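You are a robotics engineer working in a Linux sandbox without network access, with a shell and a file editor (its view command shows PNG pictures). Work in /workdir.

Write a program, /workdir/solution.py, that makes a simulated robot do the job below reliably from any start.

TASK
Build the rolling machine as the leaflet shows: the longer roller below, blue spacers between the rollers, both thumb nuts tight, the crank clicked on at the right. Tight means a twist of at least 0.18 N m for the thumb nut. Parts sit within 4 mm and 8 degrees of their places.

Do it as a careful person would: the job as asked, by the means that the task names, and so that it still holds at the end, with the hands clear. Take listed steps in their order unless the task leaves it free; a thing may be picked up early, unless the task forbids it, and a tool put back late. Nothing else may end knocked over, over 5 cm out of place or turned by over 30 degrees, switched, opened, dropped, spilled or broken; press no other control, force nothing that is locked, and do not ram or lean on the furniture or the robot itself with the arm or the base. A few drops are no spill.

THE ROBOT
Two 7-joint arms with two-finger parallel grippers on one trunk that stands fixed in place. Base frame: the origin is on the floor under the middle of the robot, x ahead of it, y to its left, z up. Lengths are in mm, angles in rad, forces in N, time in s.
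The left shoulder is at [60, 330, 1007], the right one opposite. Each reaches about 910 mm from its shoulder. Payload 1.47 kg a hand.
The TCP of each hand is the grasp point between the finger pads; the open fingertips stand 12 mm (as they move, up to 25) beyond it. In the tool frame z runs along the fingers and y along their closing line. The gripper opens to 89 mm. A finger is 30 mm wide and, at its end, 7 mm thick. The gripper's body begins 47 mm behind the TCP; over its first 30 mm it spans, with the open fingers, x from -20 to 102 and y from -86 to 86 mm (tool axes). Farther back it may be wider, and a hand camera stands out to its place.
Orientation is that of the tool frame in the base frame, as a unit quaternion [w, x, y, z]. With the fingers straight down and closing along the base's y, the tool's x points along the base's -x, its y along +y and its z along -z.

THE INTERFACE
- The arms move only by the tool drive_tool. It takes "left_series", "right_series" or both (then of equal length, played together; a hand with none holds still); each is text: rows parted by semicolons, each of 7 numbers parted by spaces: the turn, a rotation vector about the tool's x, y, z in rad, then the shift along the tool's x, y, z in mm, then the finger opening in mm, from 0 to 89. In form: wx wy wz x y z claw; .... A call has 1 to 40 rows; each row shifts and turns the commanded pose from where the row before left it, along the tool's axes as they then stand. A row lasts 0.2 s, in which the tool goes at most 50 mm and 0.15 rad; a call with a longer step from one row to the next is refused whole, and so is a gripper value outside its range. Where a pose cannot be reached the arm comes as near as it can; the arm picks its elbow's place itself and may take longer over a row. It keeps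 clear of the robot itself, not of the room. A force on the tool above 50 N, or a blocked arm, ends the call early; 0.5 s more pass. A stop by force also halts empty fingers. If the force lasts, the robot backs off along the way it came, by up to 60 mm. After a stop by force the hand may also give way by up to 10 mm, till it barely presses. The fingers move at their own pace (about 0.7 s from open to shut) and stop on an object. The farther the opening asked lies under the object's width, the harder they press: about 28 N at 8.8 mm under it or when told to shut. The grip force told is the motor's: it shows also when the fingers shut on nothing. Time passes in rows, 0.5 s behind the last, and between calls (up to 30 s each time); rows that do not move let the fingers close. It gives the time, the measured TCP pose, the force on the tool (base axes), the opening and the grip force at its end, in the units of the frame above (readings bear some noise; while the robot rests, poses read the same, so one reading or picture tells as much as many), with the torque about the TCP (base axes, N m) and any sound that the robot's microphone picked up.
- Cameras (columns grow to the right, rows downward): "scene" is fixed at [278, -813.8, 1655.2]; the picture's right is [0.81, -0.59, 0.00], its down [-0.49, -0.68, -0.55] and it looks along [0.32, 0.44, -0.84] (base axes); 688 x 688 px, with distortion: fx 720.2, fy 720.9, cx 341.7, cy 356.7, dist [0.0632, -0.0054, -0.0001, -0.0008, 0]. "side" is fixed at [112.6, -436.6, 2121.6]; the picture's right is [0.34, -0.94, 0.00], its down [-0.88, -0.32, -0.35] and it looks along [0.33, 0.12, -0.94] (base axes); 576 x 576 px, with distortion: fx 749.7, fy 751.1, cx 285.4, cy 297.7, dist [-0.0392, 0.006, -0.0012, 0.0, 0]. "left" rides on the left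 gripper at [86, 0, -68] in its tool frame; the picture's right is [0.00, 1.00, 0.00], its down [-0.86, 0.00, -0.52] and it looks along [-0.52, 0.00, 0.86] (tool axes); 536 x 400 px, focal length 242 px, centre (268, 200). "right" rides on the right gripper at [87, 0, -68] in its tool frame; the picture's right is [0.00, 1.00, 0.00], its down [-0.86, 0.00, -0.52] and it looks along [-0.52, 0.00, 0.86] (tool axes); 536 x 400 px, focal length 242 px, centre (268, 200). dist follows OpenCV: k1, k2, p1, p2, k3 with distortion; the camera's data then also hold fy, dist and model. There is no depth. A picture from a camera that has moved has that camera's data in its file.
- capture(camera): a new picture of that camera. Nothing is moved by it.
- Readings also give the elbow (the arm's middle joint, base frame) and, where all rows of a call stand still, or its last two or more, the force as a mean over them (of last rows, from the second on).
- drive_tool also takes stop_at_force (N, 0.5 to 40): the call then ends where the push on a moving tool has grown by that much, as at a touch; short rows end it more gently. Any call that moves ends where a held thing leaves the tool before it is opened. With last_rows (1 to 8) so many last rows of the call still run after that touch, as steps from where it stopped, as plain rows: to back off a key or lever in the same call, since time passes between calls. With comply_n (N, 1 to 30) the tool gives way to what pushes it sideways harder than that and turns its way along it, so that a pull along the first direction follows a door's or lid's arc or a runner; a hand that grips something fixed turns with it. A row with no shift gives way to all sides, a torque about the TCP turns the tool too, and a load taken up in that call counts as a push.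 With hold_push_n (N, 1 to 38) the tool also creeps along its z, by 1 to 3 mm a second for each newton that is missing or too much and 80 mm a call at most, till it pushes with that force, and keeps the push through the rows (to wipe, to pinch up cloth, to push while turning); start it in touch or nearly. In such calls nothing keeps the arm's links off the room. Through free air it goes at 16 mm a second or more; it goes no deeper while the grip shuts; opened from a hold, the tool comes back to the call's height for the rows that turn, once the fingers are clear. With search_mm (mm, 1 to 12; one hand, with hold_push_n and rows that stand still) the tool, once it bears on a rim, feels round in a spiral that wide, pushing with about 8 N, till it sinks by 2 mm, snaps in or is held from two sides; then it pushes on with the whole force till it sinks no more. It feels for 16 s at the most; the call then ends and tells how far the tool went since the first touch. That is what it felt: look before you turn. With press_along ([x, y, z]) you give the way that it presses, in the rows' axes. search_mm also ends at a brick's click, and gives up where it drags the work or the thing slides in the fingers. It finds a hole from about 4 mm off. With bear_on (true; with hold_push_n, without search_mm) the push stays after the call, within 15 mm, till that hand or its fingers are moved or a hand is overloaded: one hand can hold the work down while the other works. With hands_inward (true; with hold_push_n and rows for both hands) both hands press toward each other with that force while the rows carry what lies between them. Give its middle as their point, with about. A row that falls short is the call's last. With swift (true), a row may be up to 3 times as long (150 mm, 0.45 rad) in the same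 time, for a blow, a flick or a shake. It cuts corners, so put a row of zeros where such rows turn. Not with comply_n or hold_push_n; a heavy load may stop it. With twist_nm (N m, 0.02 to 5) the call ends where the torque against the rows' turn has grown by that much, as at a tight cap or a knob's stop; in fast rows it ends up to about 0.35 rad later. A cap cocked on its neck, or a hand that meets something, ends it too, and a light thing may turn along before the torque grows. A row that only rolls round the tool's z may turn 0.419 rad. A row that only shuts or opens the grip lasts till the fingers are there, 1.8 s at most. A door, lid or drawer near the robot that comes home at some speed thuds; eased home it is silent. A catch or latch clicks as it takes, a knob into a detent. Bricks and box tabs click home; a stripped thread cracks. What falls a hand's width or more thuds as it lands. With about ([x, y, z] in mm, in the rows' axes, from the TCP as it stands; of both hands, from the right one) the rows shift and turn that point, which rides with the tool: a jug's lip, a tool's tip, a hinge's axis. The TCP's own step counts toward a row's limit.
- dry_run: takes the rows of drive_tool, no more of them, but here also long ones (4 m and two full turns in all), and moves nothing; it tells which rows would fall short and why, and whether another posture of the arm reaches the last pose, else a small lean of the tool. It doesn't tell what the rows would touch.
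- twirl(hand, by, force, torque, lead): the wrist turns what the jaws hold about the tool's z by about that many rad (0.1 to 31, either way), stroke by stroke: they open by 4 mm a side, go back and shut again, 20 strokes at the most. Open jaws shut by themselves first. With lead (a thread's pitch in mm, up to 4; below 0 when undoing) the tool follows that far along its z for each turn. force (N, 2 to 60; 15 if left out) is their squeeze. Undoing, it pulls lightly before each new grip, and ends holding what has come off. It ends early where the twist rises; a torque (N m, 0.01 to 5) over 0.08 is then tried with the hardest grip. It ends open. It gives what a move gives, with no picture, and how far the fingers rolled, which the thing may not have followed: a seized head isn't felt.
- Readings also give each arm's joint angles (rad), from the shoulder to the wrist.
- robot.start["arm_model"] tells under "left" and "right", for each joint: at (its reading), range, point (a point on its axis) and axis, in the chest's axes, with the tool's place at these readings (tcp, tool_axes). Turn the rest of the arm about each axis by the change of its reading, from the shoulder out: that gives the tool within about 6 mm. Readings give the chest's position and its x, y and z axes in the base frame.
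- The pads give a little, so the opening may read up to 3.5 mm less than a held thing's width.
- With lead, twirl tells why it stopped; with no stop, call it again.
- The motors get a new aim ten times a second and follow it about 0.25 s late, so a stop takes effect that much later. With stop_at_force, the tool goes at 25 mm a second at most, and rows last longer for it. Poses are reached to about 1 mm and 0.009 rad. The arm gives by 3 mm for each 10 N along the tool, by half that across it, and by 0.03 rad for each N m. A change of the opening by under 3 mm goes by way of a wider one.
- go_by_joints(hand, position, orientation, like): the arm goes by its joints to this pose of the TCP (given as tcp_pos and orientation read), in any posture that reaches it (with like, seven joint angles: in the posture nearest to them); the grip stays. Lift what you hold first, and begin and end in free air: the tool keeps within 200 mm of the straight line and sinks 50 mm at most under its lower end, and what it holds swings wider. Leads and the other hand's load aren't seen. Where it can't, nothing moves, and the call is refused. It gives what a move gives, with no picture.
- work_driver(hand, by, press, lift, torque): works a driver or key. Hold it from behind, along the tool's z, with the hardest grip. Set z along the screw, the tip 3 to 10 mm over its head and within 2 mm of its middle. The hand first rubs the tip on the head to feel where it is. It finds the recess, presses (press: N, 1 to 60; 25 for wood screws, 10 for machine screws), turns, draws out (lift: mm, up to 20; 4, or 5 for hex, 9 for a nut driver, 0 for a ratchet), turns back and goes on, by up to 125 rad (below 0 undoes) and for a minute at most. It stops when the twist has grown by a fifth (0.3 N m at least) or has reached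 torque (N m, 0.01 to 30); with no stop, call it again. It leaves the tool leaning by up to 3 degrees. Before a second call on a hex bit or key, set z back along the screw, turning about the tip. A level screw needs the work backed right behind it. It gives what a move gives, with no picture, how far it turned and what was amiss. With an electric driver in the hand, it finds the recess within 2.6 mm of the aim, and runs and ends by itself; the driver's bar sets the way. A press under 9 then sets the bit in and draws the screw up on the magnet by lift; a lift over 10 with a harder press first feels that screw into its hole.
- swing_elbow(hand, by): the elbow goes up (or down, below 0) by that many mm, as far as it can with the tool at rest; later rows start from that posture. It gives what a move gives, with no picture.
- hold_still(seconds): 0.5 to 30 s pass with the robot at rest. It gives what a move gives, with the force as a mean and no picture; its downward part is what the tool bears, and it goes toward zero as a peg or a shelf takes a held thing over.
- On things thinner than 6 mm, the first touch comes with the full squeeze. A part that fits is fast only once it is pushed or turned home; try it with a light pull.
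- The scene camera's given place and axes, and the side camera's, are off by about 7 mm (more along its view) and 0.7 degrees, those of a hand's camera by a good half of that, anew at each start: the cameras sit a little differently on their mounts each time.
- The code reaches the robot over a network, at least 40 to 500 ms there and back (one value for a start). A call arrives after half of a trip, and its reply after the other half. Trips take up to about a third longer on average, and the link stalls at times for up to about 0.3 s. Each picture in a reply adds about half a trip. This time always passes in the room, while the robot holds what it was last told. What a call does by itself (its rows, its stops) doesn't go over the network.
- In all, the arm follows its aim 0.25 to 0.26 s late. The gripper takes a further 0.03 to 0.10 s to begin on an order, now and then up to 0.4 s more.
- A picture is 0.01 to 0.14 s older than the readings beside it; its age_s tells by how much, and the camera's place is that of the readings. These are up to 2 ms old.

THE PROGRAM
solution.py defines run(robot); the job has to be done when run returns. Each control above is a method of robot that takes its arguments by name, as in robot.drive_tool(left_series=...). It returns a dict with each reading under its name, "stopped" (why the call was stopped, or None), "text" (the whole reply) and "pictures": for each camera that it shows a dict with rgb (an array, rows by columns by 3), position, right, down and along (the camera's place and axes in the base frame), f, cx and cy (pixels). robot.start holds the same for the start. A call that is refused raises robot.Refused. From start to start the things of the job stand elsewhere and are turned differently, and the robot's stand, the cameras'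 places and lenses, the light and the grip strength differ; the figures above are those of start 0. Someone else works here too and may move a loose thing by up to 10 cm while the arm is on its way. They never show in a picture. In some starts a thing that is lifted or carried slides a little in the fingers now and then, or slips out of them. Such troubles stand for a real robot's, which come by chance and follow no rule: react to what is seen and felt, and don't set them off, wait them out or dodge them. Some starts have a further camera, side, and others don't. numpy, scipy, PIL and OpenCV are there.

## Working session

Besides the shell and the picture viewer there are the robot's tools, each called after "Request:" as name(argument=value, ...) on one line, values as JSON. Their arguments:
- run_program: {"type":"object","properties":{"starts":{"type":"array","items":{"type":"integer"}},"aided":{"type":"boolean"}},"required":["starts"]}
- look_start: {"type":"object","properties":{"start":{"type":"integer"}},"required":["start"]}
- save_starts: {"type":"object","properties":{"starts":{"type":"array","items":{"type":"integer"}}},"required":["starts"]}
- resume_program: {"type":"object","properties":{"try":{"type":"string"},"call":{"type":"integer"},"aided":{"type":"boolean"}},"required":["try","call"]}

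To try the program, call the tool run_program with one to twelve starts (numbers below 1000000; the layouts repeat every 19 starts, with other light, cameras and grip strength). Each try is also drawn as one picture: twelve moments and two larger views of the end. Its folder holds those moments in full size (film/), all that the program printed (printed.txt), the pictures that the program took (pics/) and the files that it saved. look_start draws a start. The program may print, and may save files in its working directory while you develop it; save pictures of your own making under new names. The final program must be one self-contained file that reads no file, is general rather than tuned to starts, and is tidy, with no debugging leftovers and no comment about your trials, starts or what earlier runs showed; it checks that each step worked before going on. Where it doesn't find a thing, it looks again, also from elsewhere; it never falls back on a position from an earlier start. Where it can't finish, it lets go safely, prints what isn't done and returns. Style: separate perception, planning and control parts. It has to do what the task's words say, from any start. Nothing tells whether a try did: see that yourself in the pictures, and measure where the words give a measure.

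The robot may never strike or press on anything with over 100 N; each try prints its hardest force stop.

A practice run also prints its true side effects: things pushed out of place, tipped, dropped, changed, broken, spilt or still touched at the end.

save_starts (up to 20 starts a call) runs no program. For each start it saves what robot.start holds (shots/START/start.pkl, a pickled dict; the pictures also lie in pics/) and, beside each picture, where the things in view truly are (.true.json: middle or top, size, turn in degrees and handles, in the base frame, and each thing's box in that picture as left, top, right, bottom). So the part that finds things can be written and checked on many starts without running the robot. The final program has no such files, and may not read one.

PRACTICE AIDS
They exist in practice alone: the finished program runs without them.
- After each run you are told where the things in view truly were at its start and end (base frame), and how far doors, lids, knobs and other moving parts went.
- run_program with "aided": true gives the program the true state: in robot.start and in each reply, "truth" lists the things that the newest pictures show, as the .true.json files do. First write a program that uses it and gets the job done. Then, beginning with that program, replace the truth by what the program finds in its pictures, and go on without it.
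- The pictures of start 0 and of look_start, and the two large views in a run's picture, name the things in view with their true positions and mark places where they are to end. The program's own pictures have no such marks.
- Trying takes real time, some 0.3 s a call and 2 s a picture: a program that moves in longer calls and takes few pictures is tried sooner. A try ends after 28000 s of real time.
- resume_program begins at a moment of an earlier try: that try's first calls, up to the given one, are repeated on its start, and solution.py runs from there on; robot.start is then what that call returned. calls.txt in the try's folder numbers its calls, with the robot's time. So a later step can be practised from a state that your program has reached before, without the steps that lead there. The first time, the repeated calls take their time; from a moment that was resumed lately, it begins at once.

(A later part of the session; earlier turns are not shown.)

```bash
cd /workdir && ls && ls dev runs | head -150 && wc -l src/* && cat dev/mk.sh && cat src/10_geometry.py
```

```text
dev
old
pics
runs
shots
solution.py
src
src_v2
src_v3
start0
dev:
ba.py
cal.pkl
cam.py
crop.py
e1.py
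e2.py
e3.py
e4.py
fit.py
hook.py
lg.sh
lib0.py
lib1.py
meas.py
mk.sh
mont.py
off.py
res.py
scatter.py
t1.py
t10.py
t11.py
t2.py
t20.py
t21.py
t22.py
t23.py
t24.py
t25.py
t26.py
t27.py
t28.py
t29.py
t3.py
t30.py
t31.py
t32.py
t33.py
t34.py
t35.py
t36.py
t37.py
t38.py
t4.py
t40.py
t41.py
t42.py
t43.py
t44.py
t45.py
t46.py
t47.py
t48.py
t49.py
t5.py
t50.py
t51.py
t52.py
t53.py
t54.py
t55.py
t56.py
t57.py
t6.py
t7.py
t8.py
t9.py
x0.npy
x1.py
x2.py
x3.py
x4.py
x5.py
x_grip.py
x_res.py
x_setup.py

runs:
002_start0
003_start0
004_start0
005_start1
005_start10
005_start11
005_start13
005_start15
005_start16
005_start17
005_start2
005_start4
005_start7
006_start0
007_start0
008_start0
008_start2
009_start0
009_start1
009_start10
009_start11
009_start2
009_start3
009_start4
009_start5
009_start6
009_start7
009_start8
009_start9
010_start2
011_start10
011_start11
011_start12
011_start13
011_start14
011_start15
011_start16
011_start17
011_start18
011_start7
011_start8
011_start9
012_start8
013_start10
013_start15
013_start16
013_start17
013_start18
013_start7
014_start16
014_start17
014_start19
014_start20
014_start21
014_start22
014_start23
014_start24
015_start25
015_start27
015_start28
015_start30
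015_start31
015_start32
015_start33
015_start34
016_start2
016_start5
016_start9
017_start1
017_start12
017_start18
  214 src/10_geometry.py
  604 src/20_perception.py
  372 src/30_planning.py
  148 src/40_control.py
  444 src/50_job.py
 1782 total
#!/bin/sh
cd /workdir && cat src/*.py dev/hook.py "$@" > solution.py && python3 -c "import ast;ast.parse(open('solution.py').read())" && wc -l solution.py
"""Builds the rolling machine of the leaflet with the right arm.

The file has five parts: geometry (poses and the shapes of the kit), perception
(fitting those shapes to pictures), planning (grips that are in reach and clear),
control (guarded moves) and the job (the leaflet's steps, each with its check).
Lengths are in mm; angles are in degrees unless a name or comment says rad.
"""
import functools
import itertools
from dataclasses import dataclass, field, replace

import cv2
import numpy as np
from scipy.spatial import ConvexHull, KDTree
from scipy.spatial.transform import Rotation, Slerp
from scipy.stats import theilslopes

# =============================================================================
# Geometry
# =============================================================================
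X, Y, Z = np.eye(3)


def turn(axis, degrees):
    return Rotation.from_rotvec(np.radians(degrees) * np.asarray(axis, float)).as_matrix()


def pose(position=(0, 0, 0), rotation=None):
    matrix = np.eye(4)
    matrix[:3, 3] = position
    if rotation is not None:
        matrix[:3, :3] = rotation
    return matrix


def inverse(matrix):
    return pose(-matrix[:3, :3].T @ matrix[:3, 3], matrix[:3, :3].T)


def apply(matrix, points):
    return np.asarray(points, float) @ matrix[:3, :3].T + matrix[:3, 3]


def shifted(matrix, shift):
    """The pose, moved along the axes that it is given in."""
    return pose(shift) @ matrix


def nudged(matrix, step):
    """The pose, moved along and turned (rad) about its own axes."""
    return matrix @ pose(step[:3], Rotation.from_rotvec(step[3:6]).as_matrix())


def rotation_vector(matrix):
    return Rotation.from_matrix(matrix[:3, :3]).as_rotvec()


def difference(a, b):
    """Distance and angle between two poses."""
    return np.linalg.norm(a[:3, 3] - b[:3, 3]), np.degrees(np.linalg.norm(rotation_vector(inverse(a) @ b)))


def heading(vector):
    return np.degrees(np.arctan2(vector[1], vector[0]))


def hand_axes(side, tilt=0.0):
    """Fingers down with the camera towards heading `side`; a positive tilt lifts the camera."""
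    return turn(Z, side) @ turn(Y, -tilt) @ np.diag([1.0, -1.0, -1.0])


def box(low, high, bevel=0.0):
    low, high = np.array(low, float), np.array(high, float)
    signs = np.array(list(itertools.product((-1, 1), repeat=3)))
    half = np.abs(high - low) / 2
    insets = bevel * (1 - np.eye(3)) if bevel else [0]
    return np.concatenate([(low + high) / 2 + signs * (half - inset) for inset in insets])


def rod(axis, radius, start, end, bevel=0.6, at=(0, 0, 0)):
    """A cylinder along axis number `axis`."""
    angles = np.linspace(0, 2 * np.pi, 36, endpoint=False)
    rings = ((radius - bevel, start), (radius, start + bevel), (radius, end - bevel), (radius - bevel, end))
    points = [np.c_[r * np.cos(angles), r * np.sin(angles), np.full(len(angles), a)] for r, a in rings]
    return np.roll(np.concatenate(points), axis + 1, axis=1) + at


def placed(shape, matrix):
    """A shape is a list of convex solids, each given by its corners."""
    return [apply(matrix, solid) for solid in shape]


# The frame's axes: x away from the robot, y along the rollers to the left, z up from the table.
POST_Y, POST_TOP, STUD_X, STUD_TOP = 83.2, 125.3, 19.5, 147.0
PIN_X, PIN_TOP, LEDGE_TOP = -53.0, 91.0, 77.0
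LOWER_AXIS, UPPER_AXIS, BRIDGE_SEAT = 70.0, 100.0, 126.5
STUB_ROOT, STUB_END = 98.0, 112.0
LEFT, RIGHT = 1, -1


def frame_shape():
    solids = [box((-60, -100, 0), (54.8, 100, 7), 0.5)]
    for y in (POST_Y, -POST_Y):
        solids.append(box((-25.9, y - 7, 0), (25.9, y + 7, 61), 0.5))
        solids.append(box((-72, y - 5, 65.7), (-24, y + 5, LEDGE_TOP), 0.5))
        solids += [box((s * 8.6, y - 7, 0), (s * 25.9, y + 7, POST_TOP), 0.6) for s in (-1, 1)]
    return solids


def slider_shape(height):
    return [box((-7.9, -6.9, 0), (7.9, 6.9, height), 0.8), box((-11.9, -2.3, 0), (11.9, 2.3, height), 0.8)]


FRAME = frame_shape()
STUDS = [rod(2, 3, POST_TOP, STUD_TOP, at=(s * STUD_X, s * POST_Y, 0)) for s in (LEFT, RIGHT)]
PINS = [rod(2, 3, LEDGE_TOP, PIN_TOP, at=(PIN_X, s * POST_Y, 0)) for s in (LEFT, RIGHT)]
ROLLER_BODY = rod(1, 14, -75, 75, 1.0)
CRANK_THROW = 44.0
KNOB = rod(2, 8.8, 6, 42, 2.7, at=(CRANK_THROW, 0, 0))
HEIGHTS = {"spacer": 14, "pressure block": 18, "thumb nut": 14}
SHAPES = {
    "drive roller": [ROLLER_BODY, rod(1, 8, -STUB_ROOT, 93, 1.0), rod(1, 5, -STUB_END, 0, 1.0)],
    "plain roller": [ROLLER_BODY, rod(1, 8, -93, 93, 1.0)],
    "bridge plate": [box((-28, -95, 0), (28, 95, 8), 0.3)],
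    "feed plate": [box((-23, -95, 0), (23, 95, 4), 0.3)] + [box((-23, s * 63.5, 0), (23, s * 69.5, 16), 0.5) for s in (-1, 1)],
    "spacer": slider_shape(HEIGHTS["spacer"]),
    "pressure block": slider_shape(HEIGHTS["pressure block"]),
    "thumb nut": [rod(2, 13.4, 3, HEIGHTS["thumb nut"], 0.8), rod(2, 7, 0, 4, 0.5)],
    "crank": [rod(2, 11, 0, 18, 1.0), box((0, -6.7, 0), (CRANK_THROW + 6.5, 6.7, 6), 0.5), KNOB],
}

LONG_PARTS = ("drive roller", "plain roller", "bridge plate", "feed plate")
SLIDERS = ("spacer", "pressure block")


def seat(kind, end):
    """The part's place in the frame's axes; `end` tells the post, where there are two of a kind."""
    if kind == "crank":
        return pose((0, -STUB_ROOT, LOWER_AXIS), np.array([-Z, X, -Y]).T)
    return pose({"drive roller": (0, 0, LOWER_AXIS), "plain roller": (0, 0, UPPER_AXIS),
                 "spacer": (0, end * POST_Y, LOWER_AXIS + 8), "pressure block": (0, end * POST_Y, UPPER_AXIS + 8),
                 "bridge plate": (0, 0, BRIDGE_SEAT), "thumb nut": (end * STUD_X, end * POST_Y, BRIDGE_SEAT + 8),
                 "feed plate": (PIN_X, 0, LEDGE_TOP)}[kind])


def symmetries(kind):
    """Turns about its z that leave the part as it was."""
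    turns = {"drive roller": [0], "crank": [0], "thumb nut": range(0, 360, 30)}.get(kind, (0, 180))
    return [pose(rotation=turn(Z, angle)) for angle in turns]


@functools.cache
def lies(kind):
    """The ways in which a small part can rest on the level z = 0, upright first, with the headings that differ."""
    if kind in SLIDERS:
        ways = [(rotation, range(0, 180, 15)) for rotation in (np.eye(3), turn(X, 90), turn(Y, 90))]
    elif kind == "thumb nut":
        ways = [(np.eye(3), [0]), (turn(X, 180), [0]), (turn(X, 90), range(0, 360, 15))]
    else:
        ways = [(rotation, range(0, 360, 12)) for rotation in (np.eye(3), *(turn(X, s * 90) @ turn(Z, -s * 3) for s in (-1, 1)))]
    return [(resting(kind, rotation), yaws) for rotation, yaws in ways]


def resting(kind, rotation):
    """The pose in which the part, turned like this, rests on the level z = 0 over the origin."""
    corners = np.concatenate(SHAPES[kind]) @ rotation.T
    middle = (corners.min(axis=0) + corners.max(axis=0)) / 2
    return pose((-middle[0], -middle[1], -corners[:, 2].min()), rotation)


def surface_points(solids, spacing):
    """Points spread over the faces of the solids."""
    points = list(solids)
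    for solid in solids:
        for a, b, c in solid[ConvexHull(solid).simplices]:
            steps = int(max(np.linalg.norm(b - a), np.linalg.norm(c - a), np.linalg.norm(c - b)) / spacing) + 1
            u, v = np.array([(i, j) for i in range(steps + 1) for j in range(steps + 1 - i)]).T / steps
            points.append(a + np.outer(u, b - a) + np.outer(v, c - a))
    points = np.concatenate(points)
    return points[np.unique(np.round(points / (0.6 * spacing)), axis=0, return_index=True)[1]]


@functools.cache
def shape_points(kind):
    return surface_points(FRAME + STUDS + PINS if kind == "frame" else SHAPES[kind], 4.0)


PALM = [np.r_[box((-24, -54, -54), (24, 54, -56)), box((-40, -54, -138), (40, 54, -140))],
        box((-46, -56, -260), (46, 56, -140)), box((-56, -20, -124), (0, 20, -80))]
CAMERA_BODY = np.r_[box((70, -20, -108), (118, 20, -60)), box((35, -8, -135), (45, 8, -115))]
CAMERA_IN_TOOL = np.array([87.0, 0.0, -68.0])
OPEN = 89.0


def link_angle(opening):
    """The fingers swing on 55 mm links; this is the links' angle (rad) to the closing line."""
    return np.arccos((opening / 2 - 9) / 55)


def fingertip(opening):
    """How far the fingertips stand beyond the TCP."""
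    return 55 * np.sin(link_angle(opening)) - 30


def gripper_shape(opening):
    """The two fingers and their links, in tool axes."""
    tip, y, crank = fingertip(opening), opening / 2, link_angle(opening) - 0.54
    outer_link = [(y + 20, tip - 44), (y + 36, tip - 60), (35 + 57 * np.cos(crank), 57 * np.sin(crank) - 91), (35, -91), (y + 5, tip - 55)]
    finger = [box((-15.5, y, tip - 45), (15.5, y + 7, tip)), box((-11, y + 4, tip - 48), (11, y + 13, tip - 10)),
              np.r_[box((-16, y + 3, tip - 54), (16, y + 20, tip - 37)), box((-16, 8, -92), (16, 35, -80))],
              np.array([(x, *corner) for corner in outer_link for x in (-10, 10)])]
    return finger + [solid * (1, -1, 1) for solid in finger]
```

```bash
cd /workdir && cat src/20_perception.py
```

```text
# =============================================================================
# Perception
# =============================================================================
def chroma(colours):
    """Log red/green and log blue/green: these don't change with brightness."""
    logs = np.log(colours + 5.0)
    return np.stack([logs[..., 0] - logs[..., 1], logs[..., 2] - logs[..., 1]], axis=-1)


def ramp(value, zero, one):
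    return np.clip((value - zero) / (one - zero), 0, 1)


@dataclass
class Lens:
    """What is learnt of the hand camera: its offset on the mount, and the table's hue in it."""
    mount: np.ndarray = field(default_factory=lambda: np.zeros(6))
    table_hue: np.ndarray = field(default_factory=lambda: np.zeros(2))


TABLE_GUESS = 740.0
SLID = 2.2      # a held part that is seen this far from where it was gripped has slid
STUB_CORE = rod(1, 3.5, -STUB_END + 2, -STUB_ROOT + 1)
PALM_IN_VIEW = box((30, -50, -75), (45, 50, -53))
MATERIALS = {"frame": "red", "bridge plate": "red", "spacer": "blue", "pressure block": "brass", "crank": "grey",
             "thumb nut": "black", "drive roller": "grey", "plain roller": "grey", "feed plate": "grey"}

LEAST_SUPPORT = {"red": 0.3, "blue": 0.2, "brass": 0.22, "grey": 0.27, "black": 0.35}


class View:
    """One picture of the hand camera, with the tool's pose and what the hand hides in it."""

    def __init__(self, picture, tool, opening, lens):
        self.image = picture["rgb"].astype(np.float32)
        self.size = np.array(self.image.shape[1::-1])
        u, _, v = np.linalg.svd(np.array([picture["right"], picture["down"], picture["along"]], float).T)
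        self.given = pose(picture["position"], u @ v)
        self.focal = picture["f"]
        self.centre = np.array([picture["cx"], picture["cy"]]) - 0.5
        self.tool, self.lens = tool, lens
        self.hand = placed([*gripper_shape(opening), PALM_IN_VIEW], tool)
        self._smooth = cv2.GaussianBlur(self.image, (0, 0), 0.8)
        self._maps = {}
        on_table = self.likeness("table") > 0.5
        self.table_light = np.median(self._smooth[on_table, 1]) if np.count_nonzero(on_table) > 2000 else 120.0

    @property
    def camera(self):
        return nudged(self.given, self.lens.mount)

    def project(self, points, camera=None):
        local = apply(inverse(self.camera if camera is None else camera), points)
        return local[..., :2] / np.maximum(local[..., 2:], 4.0) * self.focal + self.centre

    def on_level(self, pixel, z):
        """The point at height z that the pixel shows."""
        camera = self.camera
        ray = camera[:3, :3] @ np.append((np.asarray(pixel) - self.centre) / self.focal, 1)
        return camera[:3, 3] + ray * (z - camera[2, 3]) / min(ray[2], -1e-3)

    def scale_at(self, point):
        """Pixels per mm."""
        return self.focal / max(apply(inverse(self.camera), point)[2], 20.0)

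    def shows(self, point, margin=0):
        pixel = self.project(point)
        ahead = apply(inverse(self.camera), point)[2] > 20
        return ahead and np.all(pixel > margin) and np.all(pixel < self.size - 1 - margin)

    def silhouette(self, solids, grow=0):
        mask = np.zeros(self.image.shape[:2], np.uint8)
        for solid in solids:
            hull = cv2.convexHull(self.project(solid).astype(np.float32))
            cv2.fillConvexPoly(mask, np.int32(np.round(hull * 8)), 1, shift=3)
        if grow:
            mask = cv2.dilate(mask, cv2.getStructuringElement(cv2.MORPH_ELLIPSE, (2 * grow + 1,) * 2))
        return mask > 0

    def likeness_of(self, colours, material):
        """From 0 to 1: how much the colours look like the material."""
        hue = chroma(colours) - self.lens.table_hue
        red, blue, light = hue[..., 0], hue[..., 1], colours[..., 1]
        if material == "table":
            return ramp(np.abs(red), 0.09, 0.04) * ramp(np.abs(blue), 0.14, 0.07) * ramp(light, 25, 45)
        if material == "red":
            return ramp(red + 1.2 * np.minimum(blue, 0), 0.2, 0.5) * ramp(red, 0.3, 0.6)
        if material == "blue":
            return ramp(blue - red, 0.15, 0.55)
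        if material == "brass":
            glaring, mirroring_red = ramp(light, 205, 230), ramp(-blue, 0.5, 0.7) * ramp(red, 0.5, 0.7)
            return np.maximum.reduce([ramp(-blue - 1.1 * np.abs(red), 0.04, 0.25), glaring, mirroring_red])
        light = light / self.table_light
        neutral = ramp(red + 0.5 * blue, 0.04, 0.12) * ramp(red, -0.05, 0.03)
        if material == "black":
            neutral = neutral * ramp(light, 0.95, 0.7)
        return np.maximum(neutral, ramp(light, 0.5, 0.33)) * ramp(np.abs(red - blue), 0.6, 0.35)

    def likeness(self, material):
        if material not in self._maps:
            self._maps[material] = self.likeness_of(self._smooth, material).astype(np.float32)
        return self._maps[material]


def learn_table_hue(image):
    """The table is the greenest of the large, lit areas."""
    colours = cv2.GaussianBlur(np.float32(image), (0, 0), 2).reshape(-1, 3)
    hues = chroma(colours[colours[:, 1] > np.percentile(colours[:, 1], 45)])
    return np.median(hues[hues[:, 0] < np.percentile(hues[:, 0], 55)], axis=0)


def outline(view, solids, covers=(), spacing=2.5):
    """Points on the outline of the solids, with their pixels and outward normals in the picture."""
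    camera = view.camera
    hulls = []
    for solid in [*solids, *covers]:
        pixels = view.project(solid, camera)
        order = cv2.convexHull(pixels.astype(np.float32), returnPoints=False).ravel()
        sides = np.roll(pixels[order], -1, axis=0) - pixels[order]
        lengths = np.maximum(np.linalg.norm(sides, axis=1), 1e-9)
        hulls.append((solid[order], pixels[order], lengths, np.c_[sides[:, 1], -sides[:, 0]] / lengths[:, None]))
    found = []
    for number, (corners, _, lengths, normals) in enumerate(hulls[:len(solids)]):
        depths = apply(inverse(camera), corners)[:, 2]
        if depths.min() < 15:
            continue
        run = np.r_[0, np.cumsum(lengths)]
        stations = np.arange(spacing / 2, run[-1], spacing)
        side = np.searchsorted(run, stations) - 1
        after = (side + 1) % len(corners)
        share = (stations - run[side]) / lengths[side]
        share = share / depths[after] / (share / depths[after] + (1 - share) / depths[side])
        points = corners[side] + (corners[after] - corners[side]) * share[:, None]
        pixels, normals = view.project(points, camera), normals[side]
        keep = np.all((pixels > 4) & (pixels < view.size - 5), axis=1)
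        for other, (_, starts, _, faces) in enumerate(hulls):
            if other != number:
                margin = -0.3 if other < len(solids) else 2.0
                limits = (starts * faces).sum(axis=1)
                keep &= (pixels @ faces.T - limits).max(axis=1) > margin
                keep &= ((pixels + 2.5 * normals) @ faces.T - limits).max(axis=1) > 0.5
        found.append((points[keep], pixels[keep], normals[keep]))
    return [np.concatenate(column) for column in zip(*found)] if found else [np.zeros((0, n)) for n in (3, 2, 2)]


def find_edges(view, pixels, normals, reach, material):
    """Where the material ends along each normal (px from the given pixel), and how clearly (0 to 1)."""
    steps = np.arange(-reach - 3, reach + 3.01, 0.5)
    grid = (pixels[:, None] + normals[:, None] * steps[None, :, None]).astype(np.float32)
    colours = cv2.remap(view.image, grid[..., 0], grid[..., 1], cv2.INTER_LINEAR, borderMode=cv2.BORDER_REPLICATE)
    windows = np.lib.stride_tricks.sliding_window_view(colours, 13, axis=1)
    inner, outer = windows[..., 1:4].mean(axis=-1), windows[..., 9:12].mean(axis=-1)
    clarity = view.likeness_of(inner, material) - view.likeness_of(outer, material)
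    dimmer = ramp((outer[..., 1] + 5) / (inner[..., 1] + 5), 1.1, 1.4) * view.likeness_of(outer, "table")
    clarity = np.maximum(clarity, dimmer)
    contrast = np.linalg.norm(windows[..., 4:6].mean(axis=-1) - windows[..., 7:9].mean(axis=-1), axis=-1)
    merit = clarity * np.sqrt(contrast / (inner + outer + 10).mean(axis=-1)) / (1 + 0.5 * (steps[6:-6] / reach) ** 2)
    rows, best = np.arange(len(pixels)), merit.argmax(axis=1)
    inner, outer, window = inner[rows, best], outer[rows, best], windows[rows, best]
    change = inner - outer
    share = np.einsum("nck,nc->nk", window - outer[..., None], change) / ((change ** 2).sum(axis=1)[:, None] + 1e-6)
    return steps[best + 6] + np.clip((share[:, 2:11].sum(axis=1) - 4.5) * 0.5, -1.5, 1.5), clarity[rows, best]


def robust_solve(residuals, start, prior, spread, softness, rounds=3):
    """Gauss-Newton with Cauchy weights; the unknowns are held to `prior` within `spread`."""
    free = np.flatnonzero(spread)
    x = start.copy()
    for _ in range(rounds):
        values = residuals(x)
        slopes = np.array([(residuals(x + 1e-3 * spread * np.eye(len(x))[k]) - values) * 1e3 for k in free]).T
        weights = 1 / (1 + (values / softness) ** 2)
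        normal = slopes.T @ (slopes * weights[:, None]) + np.eye(len(free))
        pull = slopes.T @ (weights * values) + (x - prior)[free] / spread[free]
        x[free] -= spread[free] * np.linalg.solve(normal, pull)
    return x


@dataclass
class Fit:
    pose: np.ndarray
    support: float      # the share of the visible outline that was found in the pictures
    points: int         # how many outline points were visible


def fit_outline(views, shape, material, guess, spread, reach, covers=(), calibrate=False, bleed=0.0):
    """Moves the shape from `guess` till its outline lies on the edges in the views.

    `spread` tells how far it may be off along (mm) and about (degrees) its own axes, `reach` how far (mm)
    edges are sought, `bleed` by how much (px) blur may make it look larger or smaller all round.
    With `calibrate` the camera's place on its mount is fitted as well.
    """
    lens = views[0].lens
    spread = np.r_[spread[:3], np.radians(spread[3:]), [5, 5, 8, 0.01, 0.01, 0.01] if calibrate else np.zeros(6), bleed]
    x, prior = np.r_[np.zeros(6), lens.mount, 0], np.zeros(13)
    support, visible = 0.0, 0
    for stage in (reach, reach, reach / 2, reach / 4, 0, 0):
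        current = nudged(guess, x)
        seen, visible = [], 0
        for view in views:
            points, pixels, normals = outline(view, placed(shape, current), [*view.hand, *covers])
            visible += len(points)
            if len(points):
                pixel_reach = np.ceil(max(2.0, stage * view.scale_at(current[:3, 3])))
                offsets, clarity = find_edges(view, pixels, normals, pixel_reach, material)
                good = clarity > 0.3
                edges = pixels + normals * offsets[:, None]
                seen.append((view, apply(inverse(current), points[good]), edges[good], normals[good], pixel_reach))
        if sum(len(entry[1]) for entry in seen) < 8:
            return Fit(guess, 0.0, visible)

        def residuals(values):
            moved = nudged(guess, values)
            return np.concatenate([((view.project(apply(moved, local), nudged(view.given, values[6:])) - edges)
                                    * normals).sum(axis=1) for view, local, edges, normals, _ in seen]) + values[12]

        x = robust_solve(residuals, x, prior, spread, max(entry[4] for entry in seen) / 4)
        lens.mount = x[6:12].copy()
        support = np.count_nonzero(np.abs(residuals(x)) < 1.0) / visible
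    return Fit(nudged(guess, x), support, visible)


def likeness_within(views, solids, material, covers=()):
    """The mean likeness of what the views show where the solids would be; None if they show too little."""
    values = [view.likeness(material)[view.silhouette(solids) & ~view.silhouette([*view.hand, *covers], 2)]
              for view in views if view.shows(np.concatenate(solids).mean(axis=0))]
    values = np.concatenate(values) if values else []
    return float(np.mean(values)) if len(values) >= 12 else None


class TopMap:
    """A rectangle of the table on which the views are laid out, as seen from above."""
    CELL = 2.0

    def __init__(self, low, high):
        self.origin = np.array(low[:2], float)
        self.cells = tuple(int(n) for n in (np.array(high[:2]) - self.origin) / self.CELL)

    def points(self, z):
        flat = self.origin + np.moveaxis(np.indices(self.cells), 0, -1) * self.CELL
        return np.dstack([flat, np.full(self.cells, z)])

    def cell(self, points):
        cells = np.clip(np.int32((np.asarray(points)[..., :2] - self.origin) / self.CELL), 0, np.array(self.cells) - 1)
        return cells[..., 0], cells[..., 1]

    def layers(self, views, material, z, covers=()):
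        """Each view's likeness to the material at height z, NaN where it doesn't show the cell."""
        points = self.points(z)
        layers = []
        for view in views:
            values = np.where(view.silhouette([*view.hand, *covers], 4), np.nan, view.likeness(material))
            pixels = view.project(points).astype(np.float32)
            layers.append(cv2.remap(values, pixels[..., 0], pixels[..., 1], cv2.INTER_LINEAR, borderValue=np.nan))
        return np.array(layers)

    def agreed(self, views, material, z, covers=()):
        """High where the views that show a cell agree on the material."""
        layers = self.layers(views, material, z, covers)
        mean = np.nansum(layers, axis=0) / np.maximum(np.isfinite(layers).sum(axis=0), 1)
        return np.float32(mean + np.nan_to_num(np.fmin.reduce(layers))) / 2

    def footprint(self, shape, yaw, radius):
        mask = np.zeros((2 * radius + 1,) * 2, np.uint8)
        for solid in placed(shape, pose(rotation=turn(Z, yaw))):
            hull = cv2.convexHull((solid[:, 1::-1] / self.CELL + radius).astype(np.float32))
            hull -= 0.2 * np.sign(hull - hull.mean(axis=0))
            cv2.fillConvexPoly(mask, np.int32(np.round(hull * 8)), 1, shift=3)
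        return mask

    def matches(self, values, shape, yaws, count, allowed=True):
        """The best of the allowed places for the shape's footprint, as (score, x, y, yaw)."""
        radius = int(max(np.linalg.norm(solid[:, :2], axis=1).max() for solid in shape) / self.CELL) + 5
        best, best_yaw = np.full(values.shape, -1.0), np.zeros(values.shape)
        for yaw in yaws:
            inside = self.footprint(shape, yaw, radius)
            ring = cv2.dilate(inside, np.ones((7, 7), np.uint8)) - inside
            score = cv2.filter2D(values, -1, np.float32(inside / inside.sum() - ring / ring.sum()),
                                 borderType=cv2.BORDER_CONSTANT)
            best_yaw[score > best] = yaw
            best = np.maximum(best, np.where(allowed, score, -1.0))
        found = []
        for _ in range(count):
            cell = np.unravel_index(best.argmax(), best.shape)
            found.append((best[cell], *(self.origin + self.CELL * np.array(cell)), best_yaw[cell]))
            taken = np.zeros(np.add(best.shape, 2 * radius), np.uint8)
< truncated lines 287-325 >
...res have borne the pose out

    @property
    def solids(self):
        return placed(SHAPES[self.kind], self.pose)

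    @property
    def points(self):
        return apply(self.pose, shape_points(self.kind))

    @property
    def foot(self):
        """The point under the part's middle, on what it rests on."""
        corners = np.concatenate(self.solids)
        return np.r_[(corners.min(axis=0) + corners.max(axis=0))[:2] / 2, corners[:, 2].min()]

    @property
    def upright(self):
        return self.pose[2, 2] > 0.9


def refit(views, part, covers, reach=4.0, rise=0.5):
    """The part's pose once more, as it rests: free to slide and turn, and to be `rise` higher or lower."""
    foot = pose(part.foot)
    shape = placed(SHAPES[part.kind], inverse(foot) @ part.pose)
    yaw = 0 if part.kind == "thumb nut" and abs(part.pose[2, 2]) > 0.9 else 15
    fit = fit_outline(views, shape, MATERIALS[part.kind], foot, (reach, reach, rise, 0, 0, yaw), reach, covers)
    return Part(part.kind, fit.pose @ inverse(foot) @ part.pose, fit.support if fit.points > 15 else 0.0)


def clearest(views, solids, covers, count=4):
    """The views that show the solids largest and least hidden."""
    def worth(view):
        mask = view.silhouette(solids)
        free = np.count_nonzero(mask & ~view.silhouette([*view.hand, *covers], 2)) / max(np.count_nonzero(mask), 1)
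        framed = np.mean([view.shows(point, 5) for point in corners[::max(len(corners) // 12, 1)]])
        return (free * framed) ** 4 * view.scale_at(corners[0])

    corners = np.concatenate(solids)
    ranked = sorted(((worth(view), number) for number, view in enumerate(views) if view.shows(corners.mean(axis=0))))
    return [views[number] for value, number in ranked[::-1][:count] if value > 0.01]


def tell_roller(views, roller, covers):
    """The roller under its right name and the right way round: the longer one has a stub at one end."""
    ways = [roller.pose @ pose(rotation=turn(Z, yaw)) for yaw in (0, 180)]
    values = [likeness_within(views, placed([STUB_CORE], way), "grey", covers) or 0 for way in ways]
    return Part("drive roller" if max(values) > 0.58 else "plain roller", ways[np.argmax(values)])


RACK_LEVELS = {"drive roller": 8, "plain roller": 8, "bridge plate": 20, "feed plate": 20}


def find_long_parts(views, kind, level, allowed, covers):
    """Rollers and plates are found by their footprints."""
    sought = "plain roller" if "roller" in kind else kind
    rest = pose((0, 0, level + (14 if "roller" in kind else 0)))
    shape = placed(SHAPES[sought], rest)
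    values = WORKSPACE.agreed(views, MATERIALS[kind], shape[0][:, 2].mean(), covers)
    found = []
    for score, x, y, yaw in WORKSPACE.matches(values, shape, range(0, 180, 3), 4, allowed):
        part = Part(sought, pose((x, y, 0), turn(Z, yaw)) @ rest)
        chosen = clearest(views, part.solids, covers) if score > 0.35 else []
        if chosen:
            part = refit(chosen, part, covers, 6.0)
            if "roller" in kind:
                part = refit(chosen, tell_roller(chosen, part, covers), covers)
            part.support *= likeness_within(chosen, part.solids, MATERIALS[kind], covers) or 0
            found.append(part)
    return [part for part in found if part.kind == kind]


def centre_of(mask):
    moments = cv2.moments(np.uint8(mask), True)
    return np.array([moments["m10"], moments["m01"]]) / max(moments["m00"], 1)


def blob_at(view, material, solids):
    """The patches of the material that the view shows in the solids' place."""
    mask = np.uint8((view.likeness(material) > 0.5) & ~view.silhouette(view.hand, 1))
    if material in ("black", "grey"):       # where red and green meet, they blur into a grey line
        mask = cv2.morphologyEx(mask, cv2.MORPH_OPEN, cv2.getStructuringElement(cv2.MORPH_ELLIPSE, (7, 7)))
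    labels = cv2.connectedComponents(mask)[1]
    counts = np.bincount(labels[view.silhouette(solids)], minlength=2)[1:]
    return np.isin(labels, 1 + np.flatnonzero(counts > 0.3 * counts.max()))


def agreement(view, part, blob, covers=()):
    """From 0 to 1: how far the part's silhouette and the blob are the same, where nothing hides them."""
    mask, free = view.silhouette(part.solids), ~view.silhouette([*view.hand, *covers])
    return np.count_nonzero(mask & blob & free) / max(np.count_nonzero((mask | blob) & free), 1)


def match_blob(view, blob, kind, place, lie, yaws):
    """The part laid under the blob at each of the headings, as (agreement, part)."""
    middle = view.on_level(centre_of(blob), place[2] + 8)
    for yaw in yaws:
        part = Part(kind, pose(place, turn(Z, yaw)) @ lie)
        part.pose = shifted(part.pose, middle - view.on_level(centre_of(view.silhouette(part.solids)), place[2] + 8))
        yield agreement(view, part, blob), part


def recognise(views, kind, place, covers, ways, expected=None):
    """The part that best explains what the views show at the place, lying in one of the ways; None if none does."""
    core = expected.solids if expected else [box(place + (-6, -6, 3), place + (6, 6, 9))]
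    blobs = [(view, blob_at(view, MATERIALS[kind], core)) for view in views]
    shown = [(view, blob) for view, blob in blobs if blob.any()]
    guesses = [expected] if expected and shown else []
    for lie, yaws in ways:
        matches = [match for view, blob in shown[:3] for match in match_blob(view, blob, kind, place, lie, yaws)]
        guesses += [part for value, part in sorted(matches, key=lambda match: -match[0])[:3] if value > 0.4]
    options = []
    for guess in guesses:
        part = refit(views, guess, covers)
        part.support *= np.mean([agreement(view, part, blob, covers) for view, blob in blobs]) ** 0.5
        if kind == "crank":     # from above, only the black knob tells its ends apart
            part.support *= 0.4 + 0.6 * ramp(likeness_within(views, placed([KNOB], part.pose), "black", covers) or 0, 0.2, 0.7)
        options.append(part)
    return max(options, key=lambda part: part.support, default=None)


def find_bare_table(views, table, covers):
    """Two maps: where the bare table is seen, and what lies within the table's edges."""
    seen = np.nan_to_num(np.fmax.reduce(WORKSPACE.layers(views, "table", table, covers))) > 0.5
    _, labels, sizes, _ = cv2.connectedComponentsWithStats(cv2.morphologyEx(np.uint8(seen), cv2.MORPH_OPEN, np.ones((5, 5))))
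    bare = np.uint8(labels == 1 + sizes[1:, cv2.CC_STAT_AREA].argmax())
    return bare, cv2.fillConvexPoly(np.zeros_like(bare), cv2.convexHull(cv2.findNonZero(bare)), 1)


def find_small_parts(views, kind, level, weights, covers, ways):
    """Small parts are blobs of their material that stand out from what lies round them."""
    values = WORKSPACE.agreed(views, MATERIALS[kind], level + 6, covers)
    values = (cv2.blur(values, (7, 7)) - 0.7 * cv2.blur(values, (31, 31))) * weights
    found = []
    for _ in range(8):
        cell = np.unravel_index(values.argmax(), values.shape)
        if values[cell] < 0.28:
            break
        cv2.circle(values, (int(cell[1]), int(cell[0])), 12, 0, -1)
        place = WORKSPACE.points(level)[cell]
        part = recognise(clearest(views, [box(place - (15, 15, 0), place + 15)], covers), kind, place, covers, ways)
        if part and part.support > 0.2 and len(ways) > 1:       # once more, with the views that suit its exact place
            part = recognise(clearest(views, part.solids, covers, 6), kind, np.r_[part.foot[:2], level], covers, ways, part)
        found += [part] if part else []
    return found


def overlap(part, other):
    """Whether two parts claim the same place."""
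    points = part.points[::5] * (1, 1, 0.3)
    return np.mean(KDTree(other.points * (1, 1, 0.3)).query(points)[0] < 5) > 0.25


def fit_held(view, part):
    """The held part (in tool axes) as the view shows it, and how far it has slid on the pads (infinite if in doubt)."""
    attitude, guess = pose(rotation=part.pose[:3, :3]), view.tool @ pose(part.pose[:3, 3])
    shape = placed(SHAPES[part.kind], attitude)
    points = outline(view, placed(shape, guess), view.hand)[0]

    def slide(fit):
        """How far it has moved across the line of sight; one view tells little along that line."""
        rows = (view.project(apply(fit.pose @ inverse(guess), points)) - view.project(points))[:, 1]
        return np.median(np.abs(rows) / [view.scale_at(point) for point in points])

    near, far = (fit_outline([view], shape, MATERIALS[part.kind], guess, spread, reach, bleed=1.0)
                 for spread, reach in (((1.5, 1, 1, 1, 2, 1), 3), ((5, 1, 5, 1, 8, 1), 9)))
    fit = far if far.support > near.support + (0.1 if slide(far) > SLID else 0.3) else near
    note("  in hand", near.points, near.support, inverse(guess) @ near.pose, slide(near), far.support, inverse(guess) @ far.pose, slide(far))
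    return inverse(view.tool) @ fit.pose @ attitude, np.inf if fit is far or fit.support < 0.3 else slide(fit)


def in_front(view, solids, others):
    """Those of the other solids that hide some of the solids."""
    eye = view.camera[:3, 3]
    rays = surface_points(solids, 5.0) - eye
    hiding = []
    for other in others:
        faces = ConvexHull(other).equations
        slopes = rays @ faces[:, :3].T
        shares = -(faces[:, :3] @ eye + faces[:, 3]) / np.where(slopes == 0, 1e-9, slopes)
        enter, leave = np.where(slopes < 0, shares, 0).max(axis=1), np.where(slopes >= 0, shares, 2).min(axis=1)
        if np.any((enter < leave) & (enter < 0.985)):
            hiding.append(other)
    return hiding


def presence(view, kind, place, others):
    """From 0 to 1: how well a view of the post's outside shows the part at the place."""
    solids = placed(SHAPES[kind], place)
    value = likeness_within([view], solids, MATERIALS[kind], in_front(view, solids, others)) or 0.0
    if kind == "plain roller":      # the roller below looks the same, but doesn't hide the spacer's top
        value *= 1 - (likeness_within([view], placed([rod(1, 6, -93, -91)], place), "blue") or 0.0)
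    return value


@dataclass
class Scene:
    """What is known of the table and the things on it."""
    frame: np.ndarray
    leaflet: list = field(default_factory=list)
    loose: list = field(default_factory=list)
    built: list = field(default_factory=list)
    failed: list = field(default_factory=list)      # tool poses at which taking a part went wrong
    tumbled: set = field(default_factory=set)       # kinds of which a part may lie anywhere and any way up
    room: np.ndarray = None     # for each cell of the workspace: how far it is from the table's edge

    @property
    def table(self):
        return self.frame[2, 3]

    @property
    def machine(self):
        return [*placed(FRAME + STUDS + PINS, self.frame), *(solid for part in self.built for solid in part.solids)]

    def loose_of(self, kind):
        return [part for part in self.loose if part.kind == kind]

    def covers(self, level, kind):
        """The solids that may hide a loose part of the kind that rests on the level."""
        long_parts = [] if kind in LONG_PARTS else [part for part in self.loose if part.kind in LONG_PARTS]
        solids = self.machine + self.leaflet + [solid for part in long_parts for solid in part.solids]
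        return [solid for solid in solids if solid[:, 2].max() > level + 13]

    def obstacles(self, without=None):
        """Points on all things."""
        points = [part.points for part in self.loose + self.built if part is not without]
        points += [surface_points(self.leaflet, 12.0)] if self.leaflet else []
        return np.concatenate([apply(self.frame, shape_points("frame")), *points])

    def shelves(self, bare, off_frame):
        """The levels on which a dropped part may have come to rest, each with a map of its extent."""
        within = np.uint8(self.room > 6)
        yield self.table, within * off_frame
        yield self.table + 7.5, within * (1 - cv2.erode(bare, np.ones((5, 5))))
        for plate in [part for part in self.loose + self.built if "plate" in part.kind]:
            corners = np.int32(WORKSPACE.cell(plate.solids[0]))[::-1].T
            yield plate.solids[0][:, 2].max(), cv2.fillConvexPoly(np.zeros_like(bare), cv2.convexHull(corners.copy()), 1)

    def add(self, found):
        """Takes on the parts that are seen well enough and don't claim another's place, the best seen first."""
        for part in sorted(found, key=lambda part: -part.support):
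            if part.support > LEAST_SUPPORT[MATERIALS[part.kind]] and not any(overlap(part, other) for other in self.loose):
                self.loose.append(part)

    def update(self, views, kinds, missed=None):
        """Finds the loose parts of these kinds anew; one of the kind `missed` is also sought in unusual places."""
        self.loose, table = [], self.table
        bare, within = find_bare_table(views, table, self.covers(table, None))
        self.room = cv2.distanceTransform(within, cv2.DIST_L2, 3) * WORKSPACE.CELL
        off_frame = np.any(np.abs(apply(inverse(self.frame), WORKSPACE.points(0))[..., :2]) > (60, 100), axis=-1)
        in_the_open = off_frame * (self.room > 6) * ramp(cv2.blur(np.float32(bare | 1 - within), (45, 45)), 0.35, 0.5)

        def long_parts(kind):
            for level in [table + RACK_LEVELS[kind], table] if kind == missed else [table + RACK_LEVELS[kind]]:
                yield from find_long_parts(views, kind, level, off_frame & (self.room > 25), self.covers(level, kind))

        def small_parts(kind):
            ways = lies(kind) if kind in self.tumbled else lies(kind)[:1]
            for level, weights in self.shelves(bare, off_frame) if kind == missed else [(table, in_the_open)]:
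                yield from find_small_parts(views, kind, level, weights, self.covers(level, kind), ways)

        self.add([part for kind in kinds if kind in LONG_PARTS for part in long_parts(kind)])
        self.add([part for kind in kinds if kind not in LONG_PARTS for part in small_parts(kind)])

    def look_closely(self, views, part):
        """The loose part as close views show it, where it was expected; None if it isn't there."""
        covers, view = self.covers(part.foot[2], part.kind), views[-1]
        seen = refit(views, part, covers)
        if part.kind not in LONG_PARTS and part.support == 0 and seen.support < 0.6:
            lie = resting(part.kind, part.pose[:3, :3])
            seen = recognise(views, part.kind, part.foot, covers, [(lie, range(0, 360, 15))], part) or seen
        filled = likeness_within([view], seen.solids, MATERIALS[part.kind], covers)
        note("  seen", part.kind, seen.support, filled, inverse(part.pose) @ seen.pose)
        if filled is not None and filled < 0.5:
            return None
        if len(outline(view, part.solids, [*view.hand, *covers])[0]) < 20:     # too much of it is hidden to tell
            return part
        return seen if seen.support > 0.22 else None
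```

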